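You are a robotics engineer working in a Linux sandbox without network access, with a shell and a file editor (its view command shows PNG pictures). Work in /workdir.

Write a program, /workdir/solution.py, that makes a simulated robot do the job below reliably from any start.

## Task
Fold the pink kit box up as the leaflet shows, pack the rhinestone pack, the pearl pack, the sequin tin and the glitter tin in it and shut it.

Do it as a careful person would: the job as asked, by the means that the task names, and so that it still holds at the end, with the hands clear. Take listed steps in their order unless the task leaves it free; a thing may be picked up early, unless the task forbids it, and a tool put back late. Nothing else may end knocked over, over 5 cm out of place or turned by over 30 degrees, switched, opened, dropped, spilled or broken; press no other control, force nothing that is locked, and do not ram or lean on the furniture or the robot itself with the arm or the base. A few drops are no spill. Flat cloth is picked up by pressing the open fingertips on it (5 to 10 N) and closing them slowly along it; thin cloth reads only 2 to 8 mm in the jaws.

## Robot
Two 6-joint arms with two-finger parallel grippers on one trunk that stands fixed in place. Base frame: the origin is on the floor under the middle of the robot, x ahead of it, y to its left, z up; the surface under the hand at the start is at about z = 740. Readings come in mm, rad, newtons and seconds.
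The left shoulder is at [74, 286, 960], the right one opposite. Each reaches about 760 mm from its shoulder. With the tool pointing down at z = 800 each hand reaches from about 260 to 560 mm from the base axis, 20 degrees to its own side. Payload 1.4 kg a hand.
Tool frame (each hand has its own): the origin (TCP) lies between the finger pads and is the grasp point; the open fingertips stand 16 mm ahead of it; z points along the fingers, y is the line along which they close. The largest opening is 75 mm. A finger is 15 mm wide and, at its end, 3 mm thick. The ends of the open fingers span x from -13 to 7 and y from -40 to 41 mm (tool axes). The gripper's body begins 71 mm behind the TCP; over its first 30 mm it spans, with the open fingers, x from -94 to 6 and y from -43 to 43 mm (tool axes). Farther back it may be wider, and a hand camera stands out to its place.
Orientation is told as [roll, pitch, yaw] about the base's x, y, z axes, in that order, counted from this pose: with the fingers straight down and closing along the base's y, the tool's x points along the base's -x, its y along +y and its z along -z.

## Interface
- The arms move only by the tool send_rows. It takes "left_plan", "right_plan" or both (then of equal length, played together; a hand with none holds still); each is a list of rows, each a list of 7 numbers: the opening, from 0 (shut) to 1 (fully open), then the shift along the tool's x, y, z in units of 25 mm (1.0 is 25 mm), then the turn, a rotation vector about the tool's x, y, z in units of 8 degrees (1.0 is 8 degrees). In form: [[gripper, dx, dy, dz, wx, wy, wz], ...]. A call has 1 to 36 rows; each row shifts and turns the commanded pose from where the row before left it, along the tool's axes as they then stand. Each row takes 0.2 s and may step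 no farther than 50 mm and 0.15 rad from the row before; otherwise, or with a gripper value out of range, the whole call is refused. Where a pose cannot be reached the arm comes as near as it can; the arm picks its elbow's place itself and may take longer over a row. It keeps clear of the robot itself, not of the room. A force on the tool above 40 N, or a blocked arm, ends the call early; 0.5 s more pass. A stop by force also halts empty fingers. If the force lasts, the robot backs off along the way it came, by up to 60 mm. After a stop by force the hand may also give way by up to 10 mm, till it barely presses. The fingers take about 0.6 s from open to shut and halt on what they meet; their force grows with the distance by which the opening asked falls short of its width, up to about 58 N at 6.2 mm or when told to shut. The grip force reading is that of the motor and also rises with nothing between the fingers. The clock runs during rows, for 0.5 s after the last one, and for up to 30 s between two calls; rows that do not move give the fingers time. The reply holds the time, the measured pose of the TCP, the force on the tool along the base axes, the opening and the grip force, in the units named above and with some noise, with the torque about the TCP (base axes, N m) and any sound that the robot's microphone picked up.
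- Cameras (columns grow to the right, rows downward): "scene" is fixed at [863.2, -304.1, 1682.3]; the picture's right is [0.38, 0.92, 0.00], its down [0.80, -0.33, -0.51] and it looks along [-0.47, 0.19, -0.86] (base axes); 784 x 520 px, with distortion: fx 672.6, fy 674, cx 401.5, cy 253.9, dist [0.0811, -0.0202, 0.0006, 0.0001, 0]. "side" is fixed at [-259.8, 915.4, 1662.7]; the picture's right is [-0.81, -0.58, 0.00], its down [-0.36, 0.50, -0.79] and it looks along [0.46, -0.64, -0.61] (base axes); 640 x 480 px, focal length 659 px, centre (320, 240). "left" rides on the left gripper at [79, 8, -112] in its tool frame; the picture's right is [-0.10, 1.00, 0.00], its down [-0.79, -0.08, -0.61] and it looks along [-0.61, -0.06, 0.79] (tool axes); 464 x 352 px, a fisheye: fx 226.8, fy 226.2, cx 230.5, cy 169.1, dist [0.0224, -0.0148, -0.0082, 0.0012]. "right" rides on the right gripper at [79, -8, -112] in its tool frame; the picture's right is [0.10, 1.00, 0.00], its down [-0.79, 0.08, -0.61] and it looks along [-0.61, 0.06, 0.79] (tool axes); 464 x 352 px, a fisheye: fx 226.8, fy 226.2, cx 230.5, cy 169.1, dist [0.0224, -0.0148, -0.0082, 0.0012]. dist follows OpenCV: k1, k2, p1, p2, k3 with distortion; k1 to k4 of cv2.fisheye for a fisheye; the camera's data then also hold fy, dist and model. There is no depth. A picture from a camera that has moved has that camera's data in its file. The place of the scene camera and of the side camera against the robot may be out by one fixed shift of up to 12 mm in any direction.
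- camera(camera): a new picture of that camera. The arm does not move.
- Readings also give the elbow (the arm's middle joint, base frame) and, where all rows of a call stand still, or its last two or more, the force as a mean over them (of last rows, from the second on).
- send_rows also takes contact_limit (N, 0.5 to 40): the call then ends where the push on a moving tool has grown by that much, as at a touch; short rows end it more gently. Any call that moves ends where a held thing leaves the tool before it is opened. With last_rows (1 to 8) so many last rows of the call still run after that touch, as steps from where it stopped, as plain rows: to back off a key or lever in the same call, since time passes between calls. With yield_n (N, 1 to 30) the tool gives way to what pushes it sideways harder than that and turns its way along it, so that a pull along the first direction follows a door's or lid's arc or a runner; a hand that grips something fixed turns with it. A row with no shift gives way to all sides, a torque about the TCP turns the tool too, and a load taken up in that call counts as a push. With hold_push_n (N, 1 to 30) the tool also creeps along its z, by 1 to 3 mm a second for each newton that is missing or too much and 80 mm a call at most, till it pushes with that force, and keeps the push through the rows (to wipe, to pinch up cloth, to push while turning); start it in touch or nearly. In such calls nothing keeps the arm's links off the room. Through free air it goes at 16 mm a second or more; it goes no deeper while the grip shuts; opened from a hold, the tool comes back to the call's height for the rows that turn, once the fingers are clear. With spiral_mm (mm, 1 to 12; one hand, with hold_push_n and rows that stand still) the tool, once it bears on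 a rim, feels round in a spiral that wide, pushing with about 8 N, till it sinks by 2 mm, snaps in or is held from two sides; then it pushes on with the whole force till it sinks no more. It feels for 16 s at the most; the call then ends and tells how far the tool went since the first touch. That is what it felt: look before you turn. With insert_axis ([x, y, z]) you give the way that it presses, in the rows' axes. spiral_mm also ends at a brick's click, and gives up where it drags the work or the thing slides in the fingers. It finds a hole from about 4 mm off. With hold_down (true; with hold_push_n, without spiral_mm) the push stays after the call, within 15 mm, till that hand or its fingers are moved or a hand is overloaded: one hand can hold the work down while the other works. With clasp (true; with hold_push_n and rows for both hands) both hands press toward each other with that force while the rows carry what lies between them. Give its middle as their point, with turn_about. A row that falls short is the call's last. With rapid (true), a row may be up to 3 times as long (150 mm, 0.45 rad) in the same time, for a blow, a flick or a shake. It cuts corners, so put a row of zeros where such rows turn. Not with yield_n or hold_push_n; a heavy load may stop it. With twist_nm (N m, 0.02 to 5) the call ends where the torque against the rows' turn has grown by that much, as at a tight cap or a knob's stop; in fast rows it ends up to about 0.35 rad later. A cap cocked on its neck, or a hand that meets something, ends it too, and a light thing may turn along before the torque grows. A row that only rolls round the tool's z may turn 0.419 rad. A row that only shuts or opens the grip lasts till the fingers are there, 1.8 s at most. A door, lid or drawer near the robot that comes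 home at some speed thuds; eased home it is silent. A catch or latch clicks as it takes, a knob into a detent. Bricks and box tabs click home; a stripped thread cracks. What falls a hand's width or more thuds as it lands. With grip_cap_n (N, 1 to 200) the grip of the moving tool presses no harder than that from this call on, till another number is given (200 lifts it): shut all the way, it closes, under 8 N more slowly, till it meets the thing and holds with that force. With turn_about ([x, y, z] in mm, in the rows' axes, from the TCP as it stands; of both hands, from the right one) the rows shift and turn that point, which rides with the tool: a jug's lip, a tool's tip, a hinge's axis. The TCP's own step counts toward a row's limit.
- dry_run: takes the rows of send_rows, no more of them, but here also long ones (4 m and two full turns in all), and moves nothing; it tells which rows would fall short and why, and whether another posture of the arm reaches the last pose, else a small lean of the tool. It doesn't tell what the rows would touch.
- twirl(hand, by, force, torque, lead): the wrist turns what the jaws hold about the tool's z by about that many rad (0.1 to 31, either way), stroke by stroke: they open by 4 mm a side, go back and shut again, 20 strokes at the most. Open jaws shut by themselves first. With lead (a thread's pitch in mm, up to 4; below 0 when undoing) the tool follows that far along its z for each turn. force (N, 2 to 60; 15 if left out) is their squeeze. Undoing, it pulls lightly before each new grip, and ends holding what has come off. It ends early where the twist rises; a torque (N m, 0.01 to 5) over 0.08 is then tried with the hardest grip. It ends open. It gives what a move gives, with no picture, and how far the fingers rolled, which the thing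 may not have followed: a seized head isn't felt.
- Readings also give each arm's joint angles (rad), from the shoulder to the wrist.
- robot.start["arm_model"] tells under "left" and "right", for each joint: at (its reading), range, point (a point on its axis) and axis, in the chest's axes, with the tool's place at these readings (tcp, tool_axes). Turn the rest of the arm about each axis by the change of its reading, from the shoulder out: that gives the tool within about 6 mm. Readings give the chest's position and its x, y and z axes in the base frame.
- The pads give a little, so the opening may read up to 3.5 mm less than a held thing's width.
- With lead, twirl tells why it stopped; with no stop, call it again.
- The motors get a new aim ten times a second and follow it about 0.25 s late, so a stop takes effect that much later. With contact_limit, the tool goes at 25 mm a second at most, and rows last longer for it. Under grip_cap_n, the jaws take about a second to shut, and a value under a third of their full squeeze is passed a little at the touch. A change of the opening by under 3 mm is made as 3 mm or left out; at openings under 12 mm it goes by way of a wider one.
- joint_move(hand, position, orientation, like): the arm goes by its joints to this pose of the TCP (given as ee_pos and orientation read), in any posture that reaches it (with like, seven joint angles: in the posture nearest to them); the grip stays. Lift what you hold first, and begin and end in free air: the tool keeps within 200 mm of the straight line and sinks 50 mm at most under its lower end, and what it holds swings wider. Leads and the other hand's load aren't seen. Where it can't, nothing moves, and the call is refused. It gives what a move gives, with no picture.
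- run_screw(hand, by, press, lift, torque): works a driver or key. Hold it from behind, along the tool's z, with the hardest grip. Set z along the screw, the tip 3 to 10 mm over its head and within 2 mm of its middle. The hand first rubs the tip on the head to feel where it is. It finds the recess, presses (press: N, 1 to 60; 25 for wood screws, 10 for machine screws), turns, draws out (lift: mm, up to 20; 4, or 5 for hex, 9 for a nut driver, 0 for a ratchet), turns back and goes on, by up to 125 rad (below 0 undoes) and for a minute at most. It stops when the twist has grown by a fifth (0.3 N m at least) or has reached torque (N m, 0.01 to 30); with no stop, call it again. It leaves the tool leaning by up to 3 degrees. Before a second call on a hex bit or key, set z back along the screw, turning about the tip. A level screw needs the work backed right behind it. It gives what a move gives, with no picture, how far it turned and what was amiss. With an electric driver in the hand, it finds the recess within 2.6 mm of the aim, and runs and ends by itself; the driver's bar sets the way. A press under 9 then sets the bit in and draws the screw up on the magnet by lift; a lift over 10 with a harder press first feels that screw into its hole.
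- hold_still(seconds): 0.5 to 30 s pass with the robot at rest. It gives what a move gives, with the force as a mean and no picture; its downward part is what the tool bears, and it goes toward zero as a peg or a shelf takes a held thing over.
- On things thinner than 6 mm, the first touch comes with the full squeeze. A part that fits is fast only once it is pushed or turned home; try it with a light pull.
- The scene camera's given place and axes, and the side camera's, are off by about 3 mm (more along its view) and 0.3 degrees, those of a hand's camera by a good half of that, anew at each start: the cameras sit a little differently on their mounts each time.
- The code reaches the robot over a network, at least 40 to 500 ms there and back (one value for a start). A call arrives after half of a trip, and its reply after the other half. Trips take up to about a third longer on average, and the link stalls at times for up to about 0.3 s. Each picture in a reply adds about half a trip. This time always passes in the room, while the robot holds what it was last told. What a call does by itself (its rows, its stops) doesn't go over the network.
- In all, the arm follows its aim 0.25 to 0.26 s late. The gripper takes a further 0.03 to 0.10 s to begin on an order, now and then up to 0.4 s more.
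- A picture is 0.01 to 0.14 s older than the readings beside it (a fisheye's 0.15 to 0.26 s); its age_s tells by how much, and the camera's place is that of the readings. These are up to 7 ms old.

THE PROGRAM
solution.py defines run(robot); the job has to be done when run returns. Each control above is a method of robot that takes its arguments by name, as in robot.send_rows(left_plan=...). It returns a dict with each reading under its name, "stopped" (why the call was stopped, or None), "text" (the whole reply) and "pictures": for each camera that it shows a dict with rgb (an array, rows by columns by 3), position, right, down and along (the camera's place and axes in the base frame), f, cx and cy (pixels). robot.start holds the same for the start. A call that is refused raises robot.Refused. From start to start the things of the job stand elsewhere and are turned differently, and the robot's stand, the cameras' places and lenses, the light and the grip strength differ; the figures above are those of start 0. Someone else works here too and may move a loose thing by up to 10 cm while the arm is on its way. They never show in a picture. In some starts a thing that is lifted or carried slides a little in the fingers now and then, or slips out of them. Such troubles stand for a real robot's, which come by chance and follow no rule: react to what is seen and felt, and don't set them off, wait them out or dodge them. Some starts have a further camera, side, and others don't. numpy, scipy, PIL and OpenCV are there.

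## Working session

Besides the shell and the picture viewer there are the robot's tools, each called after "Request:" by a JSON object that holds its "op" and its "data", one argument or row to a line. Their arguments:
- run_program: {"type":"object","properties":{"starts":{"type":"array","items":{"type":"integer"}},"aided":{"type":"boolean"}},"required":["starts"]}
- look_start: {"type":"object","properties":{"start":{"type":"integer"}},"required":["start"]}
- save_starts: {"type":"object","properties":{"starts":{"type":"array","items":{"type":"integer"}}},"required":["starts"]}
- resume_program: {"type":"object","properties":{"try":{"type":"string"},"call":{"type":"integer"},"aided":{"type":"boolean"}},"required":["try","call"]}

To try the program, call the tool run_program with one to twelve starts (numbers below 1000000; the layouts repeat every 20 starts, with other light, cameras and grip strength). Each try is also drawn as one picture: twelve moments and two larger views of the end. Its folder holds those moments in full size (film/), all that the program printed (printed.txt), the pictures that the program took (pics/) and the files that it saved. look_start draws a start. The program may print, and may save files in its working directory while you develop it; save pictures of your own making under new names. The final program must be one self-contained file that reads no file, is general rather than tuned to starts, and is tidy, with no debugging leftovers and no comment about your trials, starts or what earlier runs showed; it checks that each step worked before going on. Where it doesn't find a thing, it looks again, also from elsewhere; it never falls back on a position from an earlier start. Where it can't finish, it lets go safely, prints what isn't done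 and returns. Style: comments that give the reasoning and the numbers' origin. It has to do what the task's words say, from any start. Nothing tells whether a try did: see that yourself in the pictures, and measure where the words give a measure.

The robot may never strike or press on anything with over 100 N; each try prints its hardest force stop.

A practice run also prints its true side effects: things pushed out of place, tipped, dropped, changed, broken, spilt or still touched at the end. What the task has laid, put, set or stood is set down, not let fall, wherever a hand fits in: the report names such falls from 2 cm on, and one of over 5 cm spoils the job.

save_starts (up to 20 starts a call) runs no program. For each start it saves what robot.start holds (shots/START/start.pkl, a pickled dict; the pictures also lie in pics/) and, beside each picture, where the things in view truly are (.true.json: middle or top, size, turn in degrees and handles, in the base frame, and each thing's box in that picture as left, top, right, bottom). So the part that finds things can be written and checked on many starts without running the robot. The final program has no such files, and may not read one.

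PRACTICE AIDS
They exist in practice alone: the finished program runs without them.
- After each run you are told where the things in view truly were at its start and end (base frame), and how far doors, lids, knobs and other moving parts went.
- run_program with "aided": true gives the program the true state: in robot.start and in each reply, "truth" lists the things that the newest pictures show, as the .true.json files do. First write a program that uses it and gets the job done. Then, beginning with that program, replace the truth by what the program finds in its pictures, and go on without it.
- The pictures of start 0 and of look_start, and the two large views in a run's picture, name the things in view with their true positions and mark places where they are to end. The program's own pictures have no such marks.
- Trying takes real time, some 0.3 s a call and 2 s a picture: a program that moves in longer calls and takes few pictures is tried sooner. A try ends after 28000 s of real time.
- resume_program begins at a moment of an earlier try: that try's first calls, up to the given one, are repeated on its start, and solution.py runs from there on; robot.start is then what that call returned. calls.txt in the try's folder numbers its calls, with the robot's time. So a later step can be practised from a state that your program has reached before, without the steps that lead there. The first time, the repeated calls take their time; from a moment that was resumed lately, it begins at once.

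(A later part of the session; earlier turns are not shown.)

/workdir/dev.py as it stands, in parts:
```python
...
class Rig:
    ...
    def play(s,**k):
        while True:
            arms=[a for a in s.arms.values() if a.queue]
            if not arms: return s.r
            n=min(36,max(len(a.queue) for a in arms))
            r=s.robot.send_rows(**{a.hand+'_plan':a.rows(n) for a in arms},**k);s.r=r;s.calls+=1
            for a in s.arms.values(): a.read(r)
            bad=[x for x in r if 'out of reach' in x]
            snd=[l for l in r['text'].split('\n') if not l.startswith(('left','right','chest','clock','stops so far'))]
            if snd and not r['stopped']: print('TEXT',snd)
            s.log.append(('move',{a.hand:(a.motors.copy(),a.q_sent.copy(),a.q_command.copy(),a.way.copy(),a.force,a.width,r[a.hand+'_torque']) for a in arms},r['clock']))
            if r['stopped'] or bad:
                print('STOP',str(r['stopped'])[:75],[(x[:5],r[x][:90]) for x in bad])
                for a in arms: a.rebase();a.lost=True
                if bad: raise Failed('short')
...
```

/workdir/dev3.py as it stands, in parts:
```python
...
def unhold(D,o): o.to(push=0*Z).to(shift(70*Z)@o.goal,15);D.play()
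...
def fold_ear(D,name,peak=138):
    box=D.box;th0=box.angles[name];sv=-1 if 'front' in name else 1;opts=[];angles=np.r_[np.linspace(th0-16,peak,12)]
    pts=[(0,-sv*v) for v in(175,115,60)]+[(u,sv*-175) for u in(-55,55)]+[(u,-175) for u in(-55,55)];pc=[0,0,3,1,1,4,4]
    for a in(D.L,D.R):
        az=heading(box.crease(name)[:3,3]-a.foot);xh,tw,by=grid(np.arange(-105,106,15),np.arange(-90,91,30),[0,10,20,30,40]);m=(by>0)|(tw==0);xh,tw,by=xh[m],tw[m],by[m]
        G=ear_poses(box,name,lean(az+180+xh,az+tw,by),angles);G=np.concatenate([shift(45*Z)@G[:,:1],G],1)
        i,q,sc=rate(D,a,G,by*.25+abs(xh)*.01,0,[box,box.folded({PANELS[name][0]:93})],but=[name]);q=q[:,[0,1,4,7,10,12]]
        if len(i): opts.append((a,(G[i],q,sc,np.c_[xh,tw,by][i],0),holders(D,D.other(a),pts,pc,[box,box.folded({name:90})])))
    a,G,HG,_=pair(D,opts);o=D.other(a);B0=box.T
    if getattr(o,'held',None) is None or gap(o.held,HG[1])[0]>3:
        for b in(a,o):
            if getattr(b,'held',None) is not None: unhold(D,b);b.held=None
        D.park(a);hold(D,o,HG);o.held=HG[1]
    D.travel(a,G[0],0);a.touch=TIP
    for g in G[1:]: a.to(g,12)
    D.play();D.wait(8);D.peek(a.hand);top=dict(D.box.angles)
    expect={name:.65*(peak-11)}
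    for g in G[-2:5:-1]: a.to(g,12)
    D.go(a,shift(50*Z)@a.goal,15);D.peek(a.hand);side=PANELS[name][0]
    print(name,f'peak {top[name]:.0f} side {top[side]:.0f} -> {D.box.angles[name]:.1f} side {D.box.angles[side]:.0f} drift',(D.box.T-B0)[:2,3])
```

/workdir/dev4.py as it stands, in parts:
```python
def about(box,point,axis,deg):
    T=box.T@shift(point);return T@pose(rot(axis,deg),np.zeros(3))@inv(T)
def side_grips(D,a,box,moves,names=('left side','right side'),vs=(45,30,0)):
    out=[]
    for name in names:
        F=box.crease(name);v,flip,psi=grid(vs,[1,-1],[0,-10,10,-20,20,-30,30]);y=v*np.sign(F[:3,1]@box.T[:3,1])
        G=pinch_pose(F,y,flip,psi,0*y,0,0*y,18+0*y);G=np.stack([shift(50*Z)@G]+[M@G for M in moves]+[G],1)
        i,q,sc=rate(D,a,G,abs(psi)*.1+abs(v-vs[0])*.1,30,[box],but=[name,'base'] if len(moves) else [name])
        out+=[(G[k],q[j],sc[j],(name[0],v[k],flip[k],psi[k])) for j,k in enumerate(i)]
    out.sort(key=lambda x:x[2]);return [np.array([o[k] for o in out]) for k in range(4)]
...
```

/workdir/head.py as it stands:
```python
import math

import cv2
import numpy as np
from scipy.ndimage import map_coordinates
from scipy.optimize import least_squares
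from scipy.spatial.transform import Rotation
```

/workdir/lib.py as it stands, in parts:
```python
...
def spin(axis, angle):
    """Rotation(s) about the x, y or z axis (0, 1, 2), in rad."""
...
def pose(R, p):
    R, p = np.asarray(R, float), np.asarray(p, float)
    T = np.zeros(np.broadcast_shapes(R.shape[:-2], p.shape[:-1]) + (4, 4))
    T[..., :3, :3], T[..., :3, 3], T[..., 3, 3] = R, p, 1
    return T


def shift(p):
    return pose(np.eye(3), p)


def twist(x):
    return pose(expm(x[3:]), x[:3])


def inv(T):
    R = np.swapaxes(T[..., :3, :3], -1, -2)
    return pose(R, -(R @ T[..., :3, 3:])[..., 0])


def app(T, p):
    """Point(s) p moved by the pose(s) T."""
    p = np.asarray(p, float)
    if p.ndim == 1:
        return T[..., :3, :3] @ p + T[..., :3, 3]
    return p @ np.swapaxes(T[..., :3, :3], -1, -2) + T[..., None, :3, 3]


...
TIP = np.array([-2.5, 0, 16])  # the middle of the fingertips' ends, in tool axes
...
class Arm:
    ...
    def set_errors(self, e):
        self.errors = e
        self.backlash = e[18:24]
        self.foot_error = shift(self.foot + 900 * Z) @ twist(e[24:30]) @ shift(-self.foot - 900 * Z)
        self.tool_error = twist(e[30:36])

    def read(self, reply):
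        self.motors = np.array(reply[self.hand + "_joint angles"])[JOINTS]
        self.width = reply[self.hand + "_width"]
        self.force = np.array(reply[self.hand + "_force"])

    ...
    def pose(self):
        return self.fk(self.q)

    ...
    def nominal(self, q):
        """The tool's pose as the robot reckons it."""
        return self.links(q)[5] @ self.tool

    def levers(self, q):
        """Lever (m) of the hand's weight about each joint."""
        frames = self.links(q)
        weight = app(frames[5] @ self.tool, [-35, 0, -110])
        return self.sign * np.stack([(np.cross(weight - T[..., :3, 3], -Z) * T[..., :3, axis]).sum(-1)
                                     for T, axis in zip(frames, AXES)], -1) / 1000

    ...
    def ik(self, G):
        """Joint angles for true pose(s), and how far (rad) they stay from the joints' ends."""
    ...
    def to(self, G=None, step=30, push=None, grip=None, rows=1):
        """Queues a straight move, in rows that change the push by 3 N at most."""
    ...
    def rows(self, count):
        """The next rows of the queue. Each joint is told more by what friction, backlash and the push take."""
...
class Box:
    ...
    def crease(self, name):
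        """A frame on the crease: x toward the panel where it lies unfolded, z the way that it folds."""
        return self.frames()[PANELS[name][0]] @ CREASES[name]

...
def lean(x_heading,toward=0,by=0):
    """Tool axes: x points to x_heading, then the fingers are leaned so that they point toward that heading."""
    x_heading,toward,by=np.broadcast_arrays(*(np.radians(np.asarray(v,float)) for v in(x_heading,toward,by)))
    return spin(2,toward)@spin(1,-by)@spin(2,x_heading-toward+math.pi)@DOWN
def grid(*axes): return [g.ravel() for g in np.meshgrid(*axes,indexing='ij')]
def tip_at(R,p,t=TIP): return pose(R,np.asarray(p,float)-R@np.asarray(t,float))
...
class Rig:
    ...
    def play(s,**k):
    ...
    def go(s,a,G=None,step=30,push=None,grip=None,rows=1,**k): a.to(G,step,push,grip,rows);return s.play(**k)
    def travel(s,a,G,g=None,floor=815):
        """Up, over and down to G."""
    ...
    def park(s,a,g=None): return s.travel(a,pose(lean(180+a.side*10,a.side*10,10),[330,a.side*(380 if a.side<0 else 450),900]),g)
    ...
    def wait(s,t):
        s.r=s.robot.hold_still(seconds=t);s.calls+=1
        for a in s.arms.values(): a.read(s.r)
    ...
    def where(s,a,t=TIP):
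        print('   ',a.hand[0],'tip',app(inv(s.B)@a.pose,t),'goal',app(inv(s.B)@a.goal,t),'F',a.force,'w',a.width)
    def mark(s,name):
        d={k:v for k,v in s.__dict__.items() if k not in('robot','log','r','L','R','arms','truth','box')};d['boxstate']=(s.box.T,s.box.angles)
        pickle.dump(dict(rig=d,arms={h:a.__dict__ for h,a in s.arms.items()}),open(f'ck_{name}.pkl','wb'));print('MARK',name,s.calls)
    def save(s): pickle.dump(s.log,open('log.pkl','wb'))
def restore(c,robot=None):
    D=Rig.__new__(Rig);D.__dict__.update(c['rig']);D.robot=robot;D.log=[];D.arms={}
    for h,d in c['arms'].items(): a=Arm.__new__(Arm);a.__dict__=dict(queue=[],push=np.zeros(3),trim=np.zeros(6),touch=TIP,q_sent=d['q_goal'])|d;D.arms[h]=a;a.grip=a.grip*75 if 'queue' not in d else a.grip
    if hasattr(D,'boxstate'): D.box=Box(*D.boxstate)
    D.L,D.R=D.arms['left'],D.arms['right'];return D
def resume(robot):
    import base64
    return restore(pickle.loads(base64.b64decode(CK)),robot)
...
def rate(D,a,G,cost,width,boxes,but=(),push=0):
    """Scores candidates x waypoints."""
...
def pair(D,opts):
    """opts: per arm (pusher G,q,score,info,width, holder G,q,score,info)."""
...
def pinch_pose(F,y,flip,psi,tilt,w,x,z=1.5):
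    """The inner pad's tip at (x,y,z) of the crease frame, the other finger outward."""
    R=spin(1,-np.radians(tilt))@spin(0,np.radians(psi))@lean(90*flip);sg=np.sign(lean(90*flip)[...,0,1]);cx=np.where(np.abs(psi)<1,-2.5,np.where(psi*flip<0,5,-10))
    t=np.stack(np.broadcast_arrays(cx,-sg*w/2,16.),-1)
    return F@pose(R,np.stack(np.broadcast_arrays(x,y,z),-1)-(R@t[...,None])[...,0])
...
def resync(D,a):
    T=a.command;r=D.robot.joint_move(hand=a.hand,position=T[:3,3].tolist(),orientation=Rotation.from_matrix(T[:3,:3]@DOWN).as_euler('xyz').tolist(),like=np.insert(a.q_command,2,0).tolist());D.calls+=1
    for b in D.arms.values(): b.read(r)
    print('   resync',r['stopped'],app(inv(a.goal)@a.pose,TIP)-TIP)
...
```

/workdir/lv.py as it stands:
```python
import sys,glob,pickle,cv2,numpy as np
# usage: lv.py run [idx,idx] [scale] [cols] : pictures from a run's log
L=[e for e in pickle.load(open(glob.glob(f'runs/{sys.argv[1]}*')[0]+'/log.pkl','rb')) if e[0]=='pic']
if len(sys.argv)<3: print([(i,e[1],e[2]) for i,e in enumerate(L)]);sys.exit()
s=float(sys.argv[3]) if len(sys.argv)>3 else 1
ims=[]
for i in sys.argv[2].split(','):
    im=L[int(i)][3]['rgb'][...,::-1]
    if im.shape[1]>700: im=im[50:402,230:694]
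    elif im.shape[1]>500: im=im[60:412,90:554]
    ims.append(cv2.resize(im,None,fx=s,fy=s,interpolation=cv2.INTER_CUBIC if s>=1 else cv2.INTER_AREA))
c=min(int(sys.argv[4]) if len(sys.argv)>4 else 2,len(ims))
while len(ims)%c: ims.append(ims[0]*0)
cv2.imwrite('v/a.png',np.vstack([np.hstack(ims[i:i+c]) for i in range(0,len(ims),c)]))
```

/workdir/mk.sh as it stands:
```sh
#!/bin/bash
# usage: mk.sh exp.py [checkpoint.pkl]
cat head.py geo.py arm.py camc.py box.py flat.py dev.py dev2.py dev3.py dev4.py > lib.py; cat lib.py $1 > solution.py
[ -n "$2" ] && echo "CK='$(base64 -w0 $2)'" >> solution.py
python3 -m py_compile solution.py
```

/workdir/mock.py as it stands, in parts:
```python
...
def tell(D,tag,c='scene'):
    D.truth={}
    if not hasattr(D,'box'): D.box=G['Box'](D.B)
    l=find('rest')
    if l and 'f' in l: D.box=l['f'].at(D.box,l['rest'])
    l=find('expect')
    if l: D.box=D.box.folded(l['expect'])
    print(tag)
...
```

View /workdir/v/a.png

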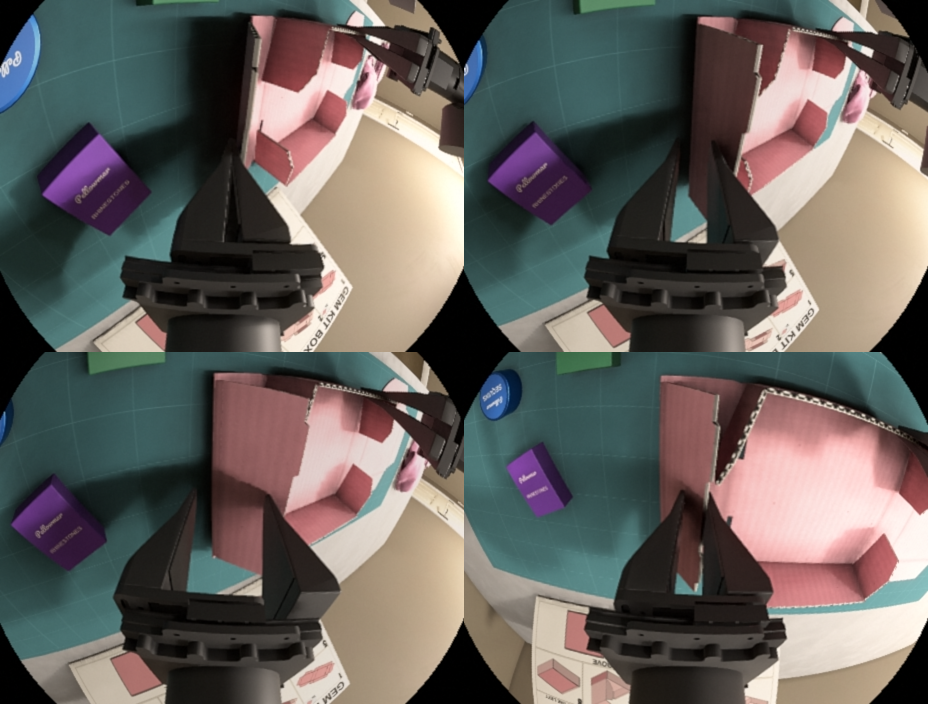

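```bash
cd /workdir && cat > a10.py <<'E'
import glob,pickle,sys
exec(open('lib.py').read())
np.set_printoptions(precision=1,suppress=True,linewidth=200)
D=restore(pickle.load(open('runs/009_start10/ck_cal.pkl','rb')))
L=[e for e in pickle.load(open('runs/009_start10/log.pkl','rb'))]
for h in('right','left'):
    a=D.arms[h];rows=[]
    for i,e in enumerate(L):
        if e[0]=='pic' and e[2]=='cal' and e[1]==h:
            rows.append([L[i-k][1][h][:4] for k in(1,2)])
    R=np.array(rows);print(h,R.shape)
    for k in(0,1):
        m,qs,qc,way=[R[:,k,j] for j in range(4)]
        if k==1: print(' change on waiting',np.abs(R[:,0,0]-m).mean(0)*1000)
        def res(x):
            E=shift([300,0,900])@twist(x[:6]*[1,1,1,.001,.001,.001])@shift([-300,0,-900])
            e=a.errors;a.set_errors(0*e);q=a.ik(E@a.nominal(qc))[0];a.set_errors(e)
            return np.r_[((q-m)*1000-x[6:12]*way-x[12:18]*a.levers(m)).ravel(),x[12:]*.01,x[:6]*.05]
        r=least_squares(res,np.zeros(18),loss='soft_l1',f_scale=2);e=r.fun[:-12].reshape(-1,6)
        print(' E',r.x[:6],'lag',r.x[6:12],'sag',r.x[12:],'rms',e.std(0))
        if k==0: print(np.c_[e,way].round(0))
E
python3 a10.py
```

```text
right (10, 2, 4, 6)
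 E [-0.3  0.2  1.3  2.4  0.1 -0.2] lag [ 4.5 15.3  5.1  8.5 10.2  6.7] sag [  0.  -11.9  -7.5   1.2  -7.7 -37.5] rms [1.3 2.7 5.2 7.1 2.  2.1]
[[ -2.  -2.  -1.  -3.  -0.  -3.   1.   1.  -1.  -1.   1.   1.]
 [ -2.   3.  -1.   1.  -3.   1.  -1.   1.   1.  -1.  -1.  -1.]
 [  1.   0.  -0.  -1.   4.   4.   1.   1.  -1.   1.  -1.   1.]
 [  0.   4. -11.   9.   1.  -1.  -1.   1.  -1.   1.   1.  -1.]
 [  0.  -0.   4.  11.  -0.   0.  -1.   1.  -1.  -1.  -1.  -1.]
 [ -1.  -2.   1. -10.   1.   1.   1.  -1.   1.  -1.   1.   1.]
 [  0.  -0.   0.   9.  -2.   1.  -1.  -1.   1.  -1.  -1.  -1.]
 [  0.   2.  -3.   3.   1.  -0.   1.  -1.   1.  -1.   1.   1.]
 [  1.  -6.   4.  -1.   3.   1.  -1.   1.  -1.   1.  -1.  -1.]
 [  2.   0.  10. -11.  -2.   5.   1.  -1.   1.  -1.   1.   1.]]
 change on waiting [0.2 1.8 3.5 1.8 0.5 0.9]
 E [-2.5 -2.  -0.4 -2.8  5.4 -3.2] lag [ 5.7 16.4  7.1  6.2 10.7  8.2] sag [ -0.  -19.1  39.3 -44.3  12.3  89.2] rms [2.  3.4 5.7 7.  2.1 3. ]
left (10, 2, 4, 6)
 E [-1.5  0.7 -1.7  0.8 -0.5 -2.2] lag [ 2.7 16.  10.8  8.   9.2  7.9] sag [   0.    -3.9   15.9 -151.4  -79.8  215.2] rms [1.4 2.6 3.6 2.8 1.4 3.2]
[[ 0.  1. -0.  2. -1. -1.  1.  1. -1.  1.  1.  1.]
 [ 1.  1. -5.  1.  2.  1. -1. -1.  1. -1. -1.  1.]
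 [-1.  5. -2. -5.  1. -1.  1. -1.  1.  1.  1.  1.]
 [-1.  3.  1. -1. -2. -1. -1. -1.  1. -1. -1. -1.]
 [ 1. -1.  8.  1.  0.  7.  1.  1. -1.  1.  1. -1.]
 [-1. -2.  0.  1.  0.  0. -1. -1.  1. -1. -1. -1.]
 [-2. -1. -3. -6.  1. -1. -1.  1.  1.  1. -1.  1.]
 [-2. -1.  2. -0. -2.  0.  1. -1.  1. -1.  1. -1.]
 [ 1.  0. -3.  4.  1.  5.  1.  1. -1.  1.  1.  1.]
 [ 3. -5.  3. -1.  2.  8. -1. -1.  1. -1.  1.  1.]]
 change on waiting [0.2 0.6 0.2 0.2 0.4 0.6]
 E [-1.4  0.7 -1.8  1.3  0.5 -2.5] lag [ 2.8 15.4 11.3  8.6  9.3  7.1] sag [   0.    -0.9    8.1 -123.6  -63.4  120.2] rms [1.6 2.3 3.4 2.8 1.  3. ]
```

```bash
cd /workdir && grep -n STOP runs/026_start10/printed.txt | cut -c1-120; python3 - <<'E'
s=open('dev4.py').read()
a=s.index('def side_grips')
s=s[:a]+'''def hinged(F,deg): return F@pose(spin(1,-math.radians(deg)),np.zeros(3))@inv(F)
def side_grips(D,a,box,up,names=('left side','right side'),vs=(45,30,0)):
    out=[]
    for name in names:
        F=box.crease(name);v,flip,psi=grid(vs,[1,-1],[0,-10,10,-20,20,-30,30]);y=v*np.sign(F[:3,1]@box.T[:3,1])
        G=pinch_pose(F,y,flip,psi,0*y,0,0*y,18+0*y);O=hinged(F,-15)@G;G=np.stack([O@shift(-50*Z),O,up@O,G],1)
        i,q,sc=rate(D,a,G,abs(psi)*.1+abs(v-vs[0])*.1,30,[box],but=[name,'base'])
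        out+=[(G[k],q[j],sc[j],(name[0],v[k],flip[k],psi[k])) for j,k in enumerate(i)]
    out.sort(key=lambda x:x[2]);return [np.array([o[k] for o in out]) for k in range(4)]
SWEEP=[(135,70,-50,0),(135,26,-50,0),(95,26,-50,0),(55,32,-50,0),(22,42,-45,0),(2,52,-38,40),(-10,63,-33,46),(-30,59,-30,40),(-32,40,-15,35),(-24,24,-4,26),(-12,16,0,13)]
def fresh(D,a):
    if getattr(a,'lost',0): resync(D,a);a.lost=False
def roll_front(D):
    box=D.box;F=box.crease('front wall');a,o=D.R,D.L;up=about(box,[0,349,-1.5],X,-7)
    flip,psi=grid([1,-1],[0,-10,10,-20,20]);G=np.stack([pinch_pose(F,0*psi,flip,psi,t+0*psi,w,x+0*psi,z+0*psi) for x,z,t,w in SWEEP],1)
    i,q,sc=rate(D,a,G,abs(psi)*.4,30,[box],but=['front wall','wall top','inner wall','left front ear','right front ear'])
    _,G,HG,(flip,psi)=pair(D,[(a,(G[i],q,sc,np.c_[flip,psi][i],45),side_grips(D,o,box,up))])
    def st(tag,c='right'):
        D.tell(tag,c);F=D.box.crease('front wall');print('     err',(app(inv(F)@a.pose,TIP)-app(inv(F)@a.goal,TIP))[::2],'w',a.width,'g',D.r['right_grasp_force'])
    D.park(a);D.travel(o,HG[0],30);o.touch=TIP;fresh(D,o)
    o.to(HG[1],12).to(grip=0,rows=4);D.play()
    D.go(o,HG[2],8);D.travel(a,G[0],0);a.touch=TIP;fresh(D,a)
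    D.go(a,G[1],12);D.go(a,G[2],8)
    o.to(HG[1],6).to(push=-12*Z);a.to(G[3],7);D.play();st('down')
    for k,(x,z,t,w) in enumerate(SWEEP[4:]):
        F=D.box.crease('front wall');D.go(a,pinch_pose(F,0,flip,psi,t,w,x,z),8,push=-1.5*F[:3,0]*(k<4)-1.5*Z*(k>2),grip=w)
        if k==0: D.go(o,HG[3],5)
        st((x,z))
        if k==1: D.mark('b')
    D.go(a,pinch_pose(F,0,flip,psi,0,0,-3.5,16),3,push=0*Z,grip=0,rows=3);D.wait(2);st('squeezed')
    D.go(a,grip=35,rows=3);D.go(a,shift(70*Z)@a.goal,15);st('free')
    o.to(push=0*Z).to(grip=30,rows=3).to(HG[3]@shift(-50*Z),15);D.play();st('end','scene')
'''
open('dev4.py','w').write(s)
s=open('dev3.py').read()
s=s.replace("D.travel(a,G[0],0);a.touch=TIP\n    for g in G[1:]","D.travel(a,G[0],0);a.touch=TIP;fresh(D,a)\n    for g in G[1:]")
open('dev3.py','w').write(s)
E
cat > e14.py <<'E'
def run(robot):
    D=resume(robot);D.L.lost=D.R.lost=True
    try:
        for n in('left back ear','right back ear','left front ear','right front ear'): fold_ear(D,n,162)
        for b in(D.L,D.R):
            if getattr(b,'held',None) is not None: unhold(D,b);b.held=None
        D.mark('a');roll_front(D);D.mark('c')
    except Failed as e: print('NOTE',e)
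    finally: D.save()
E
./mk.sh e14.py runs/028_start10/ck_a.pkl && W=150 python3 mock.py
```

```text
15:  choose l 28 1 0 48 STOP stopped in row 2 (left hand): the held thing left the tool; the commanded p []
18:STOP stopped in row 2 (left hand): the held thing left the tool; the commanded p []
26:  choose l -15 -1 0 48 STOP stopped in row 2 (left hand): the held thing left the tool; the commanded p []
mock ok
   choose left pushes [105 -90  20] hold [   0 -175    0    0    0] clear 105 score 10.2
left back ear peak 80 side 76 -> 98.2 side 76 drift [0. 0.]
   choose left pushes [-45 -30  10] hold [   0 -175    0    0    0] clear 44 score 5.3
right back ear peak 82 side 82 -> 98.2 side 82 drift [0. 0.]
   choose right pushes [-105   90   20] hold [  0 115   0   0   0] clear 79 score 7.6
left front ear peak 74 side 76 -> 98.2 side 76 drift [0. 0.]
   choose right pushes [30  0 10] hold [  0 175   0   0   0] clear 50 score 4.2
right front ear peak 72 side 82 -> 98.2 side 82 drift [0. 0.]
   choose right pushes [-1  0] hold ['l' '30' '-1' '30'] clear 39 score 4.5
```

```bash
cd /workdir && sed -i 's/for a in arms: a.rebase();a.lost=True/for a in s.arms.values(): a.rebase();a.lost=True/' dev.py && ./mk.sh e14.py runs/028_start10/ck_a.pkl
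```

```text
(no output)
```

Request:
{"op": "resume_program", "data": {
  "try": "028_start10",
  "call": 276,
  "aided": true
}}

```text
start 10: the program ran to its end; ended at 760 s after 66 calls; force stops 0; side effects: kit box inner is still touched; picture: runs/029_start10/film.png
truly, at the start (base frame, mm): pink kit box middle [385.0, 65.0, 750.0], turned -1.0 degrees; rhinestone pack middle [365.0, -179.0, 758.0], turned 112.0 degrees; pink kit box inside top [385.0, 67.0, 752.0], turned -1.0 degrees; pearl pack middle [265.0, -118.0, 758.0], turned -83.0 degrees; sequin tin middle [279.0, -210.0, 758.0], turned -78.0 degrees; glitter tin middle [260.0, -299.0, 758.0], turned 15.0 degrees; pink kit box left side middle [277.0, 67.0, 750.0], turned to -0.0 degrees (shut 90.0, open 0.0); pink kit box left front ear middle [275.0, -46.0, 750.0], turned to -0.0 degrees (shut 90.0, open 0.0); pink kit box front wall middle [383.0, -48.0, 750.0], turned to -0.0 degrees (shut 90.0, open 0.0); teal project board middle [385.0, 67.0, 744.0], turned -91.0 degrees; pink kit box wall top middle [383.0, -78.0, 750.0], turned to -0.0 degrees (shut 90.0, open 0.0); pink kit box left back ear middle [278.0, 179.0, 750.0], turned to 0.0 degrees (shut 90.0, open 0.0); pink kit box inner wall middle [382.0, -107.0, 750.0], turned to -0.0 degrees (shut 90.0, open 0.0); pink kit box back wall middle [386.0, 179.0, 750.0], turned to -0.0 degrees (shut 90.0, open 0.0); pink kit box right side middle [493.0, 64.0, 750.0], turned to -0.0 degrees (shut 90.0, open 0.0); pink kit box right front ear middle [491.0, -49.0, 750.0], turned to -0.0 degrees (shut 90.0, open 0.0)
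truly, at the end (base frame, mm): pink kit box middle [354.0, 97.0, 750.0], turned 1.0 degrees; rhinestone pack middle [365.0, -179.0, 758.0], turned 112.0 degrees; pink kit box inside top [354.0, 99.0, 752.0], turned 1.0 degrees; pearl pack middle [245.0, -117.0, 758.0], turned -88.0 degrees; sequin tin middle [279.0, -210.0, 758.0], turned -78.0 degrees; glitter tin middle [260.0, -299.0, 758.0], turned 15.0 degrees; pink kit box inner wall middle [356.0, 9.0, 836.0], turned to 4.2 degrees (shut 90.0, open 0.0); pink kit box wall top middle [356.0, 4.0, 807.0], turned to 11.6 degrees (shut 90.0, open 0.0); pink kit box left side middle [265.0, 95.0, 776.0], turned to 75.6 degrees (shut 90.0, open 0.0); pink kit box left back ear middle [292.0, 178.0, 783.0], turned to 92.4 degrees (shut 90.0, open 0.0); pink kit box front wall middle [356.0, 7.0, 777.0], turned to 82.8 degrees (shut 90.0, open 0.0); pink kit box right front ear middle [418.0, 17.0, 785.0], turned to 93.0 degrees (shut 90.0, open 0.0); pink kit box left front ear middle [296.0, 13.0, 783.0], turned to 90.6 degrees (shut 90.0, open 0.0); teal project board middle [385.0, 67.0, 744.0], turned -91.0 degrees; pink kit box back wall middle [351.0, 211.0, 750.0], turned to 0.0 degrees (shut 90.0, open 0.0); pink kit box right back ear middle [414.0, 182.0, 785.0], turned to 90.7 degrees (shut 90.0, open 0.0)
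truly, parts that move: pink kit box left side turns from 90 (shut) to 0 (open) degrees: -0 at the start, -0 to 92 on the way, 75.6 at the end; pink kit box left front ear turns from 90 (shut) to 0 (open) degrees: -0 at the start, -0 to 152.9 on the way, 90.6 at the end; pink kit box front wall turns from 90 (shut) to 0 (open) degrees: -0 at the start, -0 to 91.3 on the way, 82.8 at the end; pink kit box wall top turns from 90 (shut) to 0 (open) degrees: -0 at the start, -0.3 to 21.5 on the way, 11.6 at the end; pink kit box left back ear turns from 90 (shut) to 0 (open) degrees: 0 at the start, 0 to 155.9 on the way, 92.4 at the end; pink kit box inner wall turns from 90 (shut) to 0 (open) degrees: -0 at the start, -0 to 11.1 on the way, 4.2 at the end; pink kit box back wall turns from 90 (shut) to 0 (open) degrees: -0 at the start, -0.1 to 1.3 on the way, 0 at the end; pink kit box right side turns from 90 (shut) to 0 (open) degrees: -0 at the start, -0 to 92 on the way, 70.3 at the end
   choose left pushes [105 -90  20] hold [   0 -175    0    0    0] clear 105 score 10.2
   resync None [ 6.1 -0.6  4.7]
   resync None [-1.5  1.3  2.7]
left back ear peak 156 side 69 -> 93.0 side 69 drift [0. 0.]
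   choose left pushes [-45 -30  10] hold [   0 -175    0    0    0] clear 44 score 5.3
right back ear peak 154 side 79 -> 91.3 side 76 drift [0. 0.]
   choose right pushes [-105   90   20] hold [  0 175   0   0   0] clear 137 score 16.6
left front ear peak 153 side 67 -> 91.0 side 67 drift [-1.  0.]
   choose right pushes [ 45 -30  40] hold [  0 175   0   0   0] clear 69 score 10.4
right front ear peak 157 side 70 -> 93.3 side 70 drift [1. 0.]
MARK a 310
   choose right pushes [-1  0] hold ['l' '30' '-1' '30'] clear 39 score 4.5
down (350 82 2) iw=10.4 ls=76.5 wt=11.5 lbe=92.8 fw=16.5 lfe=90.9 rfe=93.2 rbe=91.0
     err [ 8.5 -3.7] w 0.0 g 39.9
(22, 42) (351 82 2) wt=8.8 iw=2.2 ls=91.9 fw=59.3 lbe=92.8 lfe=90.9 rfe=93.2 rbe=91.0
     err [4.6 0.3] w 0.0 g 39.6
(2, 52) (351 82 2) wt=8.8 ls=91.8 fw=88.2 iw=2.2 lbe=92.8 lfe=90.9 rfe=93.2 rs=70.2
     err [1.7 1. ] w 39.6 g 0.1
MARK b 324
(-10, 63) (351 82 2) wt=9.0 ls=91.9 fw=90.6 iw=2.2 lbe=92.8 lfe=91.5 rfe=93.2 rs=70.2
     err [10.8 -6.8] w 46.2 g 0.1
(-30, 59) (351 82 2) wt=9.8 ls=91.8 iw=2.2 fw=91.3 lbe=92.8 rfe=93.8 lfe=113.0 rs=70.2
     err [27.8 -4.6] w 38.7 g 0.0
(-32, 40) (351 82 2) wt=9.6 ls=91.8 iw=2.2 fw=91.3 lbe=92.8 rfe=93.6 lfe=113.5 rs=70.2
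     err [30.5 10.3] w 35.2 g 0.1
(-24, 24) (351 82 2) wt=14.9 ls=91.9 fw=91.2 iw=6.4 lbe=92.8 rfe=95.0 lfe=110.2 rs=70.2
     err [26.  10.5] w 25.3 g 0.0
(-12, 16) (351 82 2) wt=18.8 fw=91.1 ls=91.9 iw=6.3 lbe=92.8 lfe=104.8 rfe=95.8 rs=70.2
     err [19.2  8.5] w 13.0 g 0.1
squeezed (351 82 2) fw=90.9 wt=21.5 ls=92.0 iw=11.1 lbe=92.8 lfe=102.0 rfe=96.8 rs=70.3
     err [10.6  4.1] w 0.0 g 36.5
free (351 82 2) iw=3.8 ls=92.0 wt=11.2 lbe=92.8 fw=90.5 rfe=93.3 lfe=96.3 rs=70.3
     err [13.8 -2.1] w 35.0 g 0.1
end (354 97 1) iw=4.2 wt=11.6 ls=75.6 lbe=92.4 fw=82.9 rfe=93.0 lfe=90.6 rbe=90.7
     err [12.2 -1.7] w 35.2 g 0.1
MARK c 342
```

```bash
cd /workdir
cat > e15.py <<'E'
def run(robot):
    D=resume(robot);a,o=D.R,D.L;flip,psi=-1,0
    def st(tag,c='right'):
        D.tell(tag,c);F=D.box.crease('front wall');print('     err',(app(inv(F)@a.pose,TIP)-app(inv(F)@a.goal,TIP))[::2],'w',a.width,'g',D.r['right_grasp_force'])
    try:
        for x,z,t,w,fx,fz in [(4,88,-38,42,1,0),(-19,82,-38,42,3,1.5),(-32,69,-37,42,2.5,2.5),(-36,55,-30,44,2,3.5),(-33,37,-15,36,1.5,3),(-22,24,-5,24,1.5,2),(-12,16,0,13,1.5,0)]:
            F=D.box.crease('front wall');D.go(a,pinch_pose(F,0,flip,psi,t,w,x,z),6,push=-fx*F[:3,0]-fz*Z,grip=w);st((x,z))
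        D.go(a,pinch_pose(F,0,flip,psi,0,0,-3.5,16),3,push=0*Z,grip=0,rows=3);D.wait(2);st('squeezed');D.mark('a')
        D.go(a,grip=35,rows=3);D.go(a,shift(70*Z)@a.goal,15);st('free')
        o.to(push=0*Z).to(grip=30,rows=3).to(shift(55*Z)@o.goal,15);D.play();st('end','scene');D.mark('b')
    except Failed as e: print('NOTE',e)
    finally: D.save()
E
./mk.sh e15.py runs/029_start10/ck_b.pkl && W=150 python3 mock.py
```

```text
mock ok
```

Request:
{"op": "resume_program", "data": {
  "try": "029_start10",
  "call": 324,
  "aided": true
}}

```text
start 10: the program ran to its end; ended at 763 s after 22 calls; force stops 0; side effects: kit box inner is still touched; picture: runs/030_start10/film.png
truly, at the start (base frame, mm): pink kit box middle [385.0, 65.0, 750.0], turned -1.0 degrees; rhinestone pack middle [365.0, -179.0, 758.0], turned 112.0 degrees; pink kit box inside top [385.0, 67.0, 752.0], turned -1.0 degrees; pearl pack middle [265.0, -118.0, 758.0], turned -83.0 degrees; sequin tin middle [279.0, -210.0, 758.0], turned -78.0 degrees; glitter tin middle [260.0, -299.0, 758.0], turned 15.0 degrees; pink kit box left side middle [277.0, 67.0, 750.0], turned to -0.0 degrees (shut 90.0, open 0.0); pink kit box left front ear middle [275.0, -46.0, 750.0], turned to -0.0 degrees (shut 90.0, open 0.0); pink kit box front wall middle [383.0, -48.0, 750.0], turned to -0.0 degrees (shut 90.0, open 0.0); teal project board middle [385.0, 67.0, 744.0], turned -91.0 degrees; pink kit box wall top middle [383.0, -78.0, 750.0], turned to -0.0 degrees (shut 90.0, open 0.0); pink kit box left back ear middle [278.0, 179.0, 750.0], turned to 0.0 degrees (shut 90.0, open 0.0); pink kit box inner wall middle [382.0, -107.0, 750.0], turned to -0.0 degrees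 (shut 90.0, open 0.0); pink kit box back wall middle [386.0, 179.0, 750.0], turned to -0.0 degrees (shut 90.0, open 0.0); pink kit box right side middle [493.0, 64.0, 750.0], turned to -0.0 degrees (shut 90.0, open 0.0); pink kit box right front ear middle [491.0, -49.0, 750.0], turned to -0.0 degrees (shut 90.0, open 0.0)
truly, at the end (base frame, mm): pink kit box middle [354.0, 84.0, 750.0], turned 2.0 degrees; rhinestone pack middle [365.0, -179.0, 758.0], turned 112.0 degrees; pink kit box inside top [354.0, 86.0, 752.0], turned 2.0 degrees; pearl pack middle [245.0, -117.0, 758.0], turned -88.0 degrees; sequin tin middle [279.0, -210.0, 758.0], turned -78.0 degrees; glitter tin middle [260.0, -299.0, 758.0], turned 15.0 degrees; pink kit box inner wall middle [357.0, 2.0, 825.0], turned to 19.5 degrees (shut 90.0, open 0.0); pink kit box wall top middle [357.0, -18.0, 804.0], turned to 46.0 degrees (shut 90.0, open 0.0); pink kit box left side middle [266.0, 82.0, 776.0], turned to 75.6 degrees (shut 90.0, open 0.0); pink kit box front wall middle [357.0, -11.0, 776.0], turned to 70.7 degrees (shut 90.0, open 0.0); pink kit box left back ear middle [292.0, 164.0, 783.0], turned to 92.7 degrees (shut 90.0, open 0.0); pink kit box left front ear middle [297.0, 0.0, 783.0], turned to 90.8 degrees (shut 90.0, open 0.0); pink kit box right front ear middle [413.0, 4.0, 781.0], turned to 93.2 degrees (shut 90.0, open 0.0); teal project board middle [385.0, 67.0, 744.0], turned -91.0 degrees; pink kit box right side middle [439.0, 86.0, 777.0], turned to 81.9 degrees (shut 90.0, open 0.0); pink kit box back wall middle [351.0, 197.0, 750.0], turned to 0.0 degrees (shut 90.0, open 0.0)
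truly, parts that move: pink kit box left side turns from 90 (shut) to 0 (open) degrees: -0 at the start, -0 to 91.9 on the way, 75.6 at the end; pink kit box left front ear turns from 90 (shut) to 0 (open) degrees: -0 at the start, -0 to 152.9 on the way, 90.8 at the end; pink kit box front wall turns from 90 (shut) to 0 (open) degrees: -0 at the start, -0 to 90.9 on the way, 70.7 at the end; pink kit box wall top turns from 90 (shut) to 0 (open) degrees: -0 at the start, -0.2 to 69.3 on the way, 46 at the end; pink kit box left back ear turns from 90 (shut) to 0 (open) degrees: 0 at the start, 0 to 155.9 on the way, 92.7 at the end; pink kit box inner wall turns from 90 (shut) to 0 (open) degrees: -0 at the start, -0 to 34.9 on the way, 19.5 at the end; pink kit box back wall turns from 90 (shut) to 0 (open) degrees: -0 at the start, -0.1 to 1.3 on the way, 0 at the end; pink kit box right side turns from 90 (shut) to 0 (open) degrees: -0 at the start, -0 to 91.5 on the way, 81.9 at the end
(4, 88) (351 82 2) iw=2.8 ls=91.9 wt=10.1 lbe=92.8 fw=84.0 rfe=93.2 lfe=90.9 rbe=91.0
     err [ 1.3 -2.9] w 42.5 g 0.1
(-19, 82) (351 82 2) iw=11.3 wt=23.2 ls=91.9 fw=90.6 lbe=92.8 rfe=96.9 lfe=92.2 rs=70.2
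     err [ 0.4 -0.5] w 42.2 g 0.1
(-32, 69) (351 82 2) wt=47.5 iw=13.7 ls=91.9 fw=90.8 lbe=92.8 rfe=107.2 lfe=97.5 rs=72.9
     err [1.6 0.3] w 42.5 g 0.1
(-36, 55) (351 82 2) wt=61.3 iw=14.6 ls=91.9 fw=90.9 lbe=92.8 rfe=114.6 lfe=101.0 rs=78.2
     err [0.  5.8] w 42.5 g 0.1
(-33, 37) (351 82 2) wt=64.2 iw=21.4 ls=91.9 fw=90.7 lbe=92.8 rfe=118.5 lfe=97.6 rs=82.2
     err [-3.  17.1] w 36.5 g 1.4
(-22, 24) (351 82 2) wt=65.0 iw=30.3 ls=91.9 fw=90.6 lbe=92.8 rfe=120.0 lfe=94.7 rs=87.3
     err [-5.4 25.9] w 26.8 g 14.9
(-12, 16) (351 82 2) wt=66.7 iw=32.2 ls=91.9 fw=90.5 lbe=92.8 rfe=119.8 lfe=91.4 rs=89.6
     err [-7.9 33.3] w 19.1 g 29.5
squeezed (351 82 2) wt=67.9 ls=91.8 iw=34.9 fw=90.3 lbe=92.8 rfe=118.5 lfe=90.9 rs=91.5
     err [-7.1 33.2] w 15.0 g 50.7
MARK a 341
free (351 82 2) iw=18.5 ls=91.9 wt=43.9 lbe=92.8 fw=73.9 rfe=93.3 lfe=90.9 rs=82.0
     err [ 5.2 -0.5] w 35.0 g 0.1
end (354 84 2) iw=19.5 wt=46.0 ls=75.6 fw=70.7 lbe=92.7 lfe=90.8 rfe=93.2 rs=81.9
     err [ 5.  -0.5] w 35.0 g 0.0
MARK b 346
```

```bash
cd /workdir
cat >> dev4.py <<'E'
def ear_holds(D,o,box):
    v=84.5+42*math.cos(math.radians((box.angles['left back ear']+box.angles['right back ear'])/2))
    flip,by=grid([90,-90],[0,6,12,18]);R=box.T[:3,:3]@lean(flip,-90,by);G=np.stack([tip_at(R,app(box.T,[0,v,z])) for z in(95,50)],1)
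    i,q,sc=rate(D,o,G,by*.5,75,[box],but=['left back ear','right back ear'],push=14);return G[i],q,sc,np.c_[flip,by][i]
ROLL=[(30,100,-38,42,0,0),(25,85,-38,42,0,0),(-19,80,-38,42,2,1.5),(-32,68,-37,42,2.5,3),(-36,54,-30,44,2,4.5),(-33,37,-15,36,1.5,5),(-24,22,-5,26,1.5,4),(-14,12,0,15,1.5,2)]
def roll_over(D):
    box=D.box;F=box.crease('front wall');a,o=D.R,D.L
    flip,psi=grid([1,-1],[0,-10,10,-20,20]);G=np.stack([pinch_pose(F,0*psi,flip,psi,t+0*psi,w,x+0*psi,z+0*psi) for x,z,t,w,_,_ in ROLL],1)
    i,q,sc=rate(D,a,G,abs(psi)*.4,30,[box],but=['front wall','wall top','inner wall','left front ear','right front ear'])
    _,G,HG,(flip,psi)=pair(D,[(a,(G[i],q,sc,np.c_[flip,psi][i],45),ear_holds(D,o,box))])
    def st(tag,c='right'):
        D.tell(tag,c);F=D.box.crease('front wall');print('     err',(app(inv(F)@a.pose,TIP)-app(inv(F)@a.goal,TIP))[::2],'w',a.width,'g',D.r['right_grasp_force'])
    D.park(a);D.travel(o,HG[0],75);o.touch=TIP;o.to(shift(15*Z)@HG[1],12).to(HG[1],3,-4*Z).to(push=-14*Z);D.play();D.tell('held','left');D.where(o)
    D.travel(a,shift(20*Z)@G[0],42)
    for x,z,t,w,fx,fz in ROLL:
        F=D.box.crease('front wall');D.go(a,pinch_pose(F,0,flip,psi,t,w,x,z),6,push=-fx*F[:3,0]-fz*Z,grip=w)
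        if x<0: st((x,z))
    D.go(a,pinch_pose(F,0,flip,psi,0,0,-3.5,12),3,push=0*Z,grip=0,rows=3);D.wait(2);st('squeezed');D.mark('a')
    D.go(a,grip=35,rows=3);D.go(a,shift(70*Z)@a.goal,15);st('free')
    unhold(D,o);st('end','scene');D.mark('b')
E
cat > e15.py <<'E'
def run(robot):
    D=resume(robot)
    try:
        D.go(D.R,shift([0,-50,20])@D.R.goal,15);D.tell('start');roll_over(D)
    except Failed as e: print('NOTE',e)
    finally: D.save()
E
./mk.sh e15.py runs/030_start10/ck_b.pkl && W=150 python3 mock.py
```

```text
mock ok
   choose right pushes [-1  0] hold [-90  18] clear 34 score 11.2
```

Request:
{"op": "resume_program", "data": {
  "try": "030_start10",
  "call": 346,
  "aided": true
}}

```text
start 10: the program ran to its end; ended at 804 s after 29 calls; force stops 0; side effects: kit box inner is still touched; picture: runs/031_start10/film.png
truly, at the start (base frame, mm): pink kit box middle [385.0, 65.0, 750.0], turned -1.0 degrees; rhinestone pack middle [365.0, -179.0, 758.0], turned 112.0 degrees; pink kit box inside top [385.0, 67.0, 752.0], turned -1.0 degrees; pearl pack middle [265.0, -118.0, 758.0], turned -83.0 degrees; sequin tin middle [279.0, -210.0, 758.0], turned -78.0 degrees; glitter tin middle [260.0, -299.0, 758.0], turned 15.0 degrees; pink kit box left side middle [277.0, 67.0, 750.0], turned to -0.0 degrees (shut 90.0, open 0.0); pink kit box left front ear middle [275.0, -46.0, 750.0], turned to -0.0 degrees (shut 90.0, open 0.0); pink kit box front wall middle [383.0, -48.0, 750.0], turned to -0.0 degrees (shut 90.0, open 0.0); teal project board middle [385.0, 67.0, 744.0], turned -91.0 degrees; pink kit box wall top middle [383.0, -78.0, 750.0], turned to -0.0 degrees (shut 90.0, open 0.0); pink kit box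 left back ear middle [278.0, 179.0, 750.0], turned to 0.0 degrees (shut 90.0, open 0.0); pink kit box inner wall middle [382.0, -107.0, 750.0], turned to -0.0 degrees (shut 90.0, open 0.0); pink kit box back wall middle [386.0, 179.0, 750.0], turned to -0.0 degrees (shut 90.0, open 0.0); pink kit box right side middle [493.0, 64.0, 750.0], turned to -0.0 degrees (shut 90.0, open 0.0); pink kit box right front ear middle [491.0, -49.0, 750.0], turned to -0.0 degrees (shut 90.0, open 0.0)
truly, at the end (base frame, mm): pink kit box middle [354.0, 86.0, 750.0], turned 2.0 degrees; rhinestone pack middle [365.0, -179.0, 758.0], turned 112.0 degrees; pink kit box inside top [354.0, 87.0, 752.0], turned 2.0 degrees; pearl pack middle [245.0, -117.0, 758.0], turned -88.0 degrees; sequin tin middle [279.0, -210.0, 758.0], turned -78.0 degrees; glitter tin middle [260.0, -299.0, 758.0], turned 15.0 degrees; pink kit box inner wall middle [356.0, -1.0, 818.0], turned to 42.9 degrees (shut 90.0, open 0.0); pink kit box wall top middle [357.0, -24.0, 801.0], turned to 42.6 degrees (shut 90.0, open 0.0); pink kit box front wall middle [357.0, -13.0, 774.0], turned to 62.6 degrees (shut 90.0, open 0.0); pink kit box left front ear middle [297.0, -1.0, 783.0], turned to 86.8 degrees (shut 90.0, open 0.0); pink kit box right front ear middle [412.0, 6.0, 781.0], turned to 93.3 degrees (shut 90.0, open 0.0); pink kit box left back ear middle [292.0, 166.0, 783.0], turned to 92.9 degrees (shut 90.0, open 0.0); pink kit box right back ear middle [408.0, 170.0, 781.0], turned to 91.2 degrees (shut 90.0, open 0.0); teal project board middle [385.0, 67.0, 744.0], turned -91.0 degrees; pink kit box back wall middle [351.0, 199.0, 751.0], turned to 0.1 degrees (shut 90.0, open 0.0); pink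 kit box right side middle [439.0, 88.0, 777.0], turned to 82.0 degrees (shut 90.0, open 0.0)
truly, parts that move: pink kit box left side turns from 90 (shut) to 0 (open) degrees: -0 at the start, -0 to 91.9 on the way, 82.8 at the end; pink kit box left front ear turns from 90 (shut) to 0 (open) degrees: -0 at the start, -0 to 105.2 on the way, 86.8 at the end; pink kit box front wall turns from 90 (shut) to 0 (open) degrees: -0 at the start, -0 to 92.5 on the way, 62.6 at the end; pink kit box wall top turns from 90 (shut) to 0 (open) degrees: -0 at the start, -0 to 69.3 on the way, 42.6 at the end; pink kit box left back ear turns from 90 (shut) to 0 (open) degrees: 0 at the start, 0 to 99.1 on the way, 92.9 at the end; pink kit box inner wall turns from 90 (shut) to 0 (open) degrees: -0 at the start, -0 to 77.8 on the way, 42.9 at the end; pink kit box back wall turns from 90 (shut) to 0 (open) degrees: -0 at the start, -0 to 0.2 on the way, 0.1 at the end; pink kit box right side turns from 90 (shut) to 0 (open) degrees: -0 at the start, -0 to 91.5 on the way, 82 at the end
start (354 84 1) iw=17.2 ls=75.6 wt=38.7 lbe=92.7 fw=51.5 lfe=90.8 rfe=93.1 rbe=91.0
   choose right pushes [-1  0] hold [-90  18] clear 33 score 10.0
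held (354 84 1) rbe=91.8 lbe=93.7 rs=82.3 ls=80.6 rfe=93.1 lfe=90.8
    l tip [-1.6 86.  49. ] goal [-0.  83.1 50. ] F [ 0.   1.3 17.5] w 73.7
(-19, 80) (354 85 1) iw=18.0 wt=43.9 fw=78.9 rbe=92.4 lbe=94.3 rfe=93.1 lfe=90.8 rs=82.3
     err [-1.9 -0.7] w 40.9 g 0.0
(-32, 68) (354 85 1) iw=17.3 wt=37.9 fw=91.9 rbe=92.5 lbe=94.5 rfe=103.9 lfe=100.9 rs=82.2
     err [-2.9  7.1] w 40.9 g 0.0
(-36, 54) (354 85 1) iw=17.5 wt=42.6 fw=92.2 rbe=92.6 lbe=94.6 rfe=107.5 lfe=103.2 rs=82.2
     err [-5.  17.3] w 43.8 g 0.1
(-33, 37) (354 85 1) wt=49.2 iw=28.2 fw=92.5 rbe=92.8 lbe=94.8 rfe=111.5 lfe=105.2 rs=82.3
     err [-5.3 20.9] w 37.4 g 0.1
(-24, 22) (354 85 1) wt=38.9 iw=51.6 fw=92.4 rbe=93.0 rfe=110.3 lbe=95.3 lfe=104.2 rs=82.6
     err [-8.1 30.2] w 28.4 g 10.0
(-14, 12) (354 85 1) wt=22.1 iw=77.8 fw=91.9 rbe=93.1 rfe=107.6 lbe=95.6 lfe=100.6 rs=83.0
     err [-9.3 37.8] w 22.7 g 36.5
squeezed (354 86 2) wt=52.3 iw=37.0 fw=91.4 lbe=98.4 rbe=94.9 rfe=102.5 lfe=105.1 rs=84.2
     err [-8.3 41.1] w 0.0 g 39.4
MARK a 370
free (354 86 2) iw=42.9 wt=42.6 lbe=99.1 rbe=95.5 fw=62.7 lfe=86.8 rfe=93.3 ls=82.8 rs=84.3
     err [ 2.5 -1.2] w 35.0 g 0.1
end (354 86 2) iw=42.9 wt=42.6 fw=62.6 lfe=86.8 rfe=93.3 lbe=92.9 rbe=91.2 rs=82.0
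     err [ 1.8 -1.2] w 35.0 g 0.0
MARK b 375
```

```bash
cd /workdir && python3 lv.py 031 1,3,5,6,7,8 0.8 3
```

```text
(no output)
```

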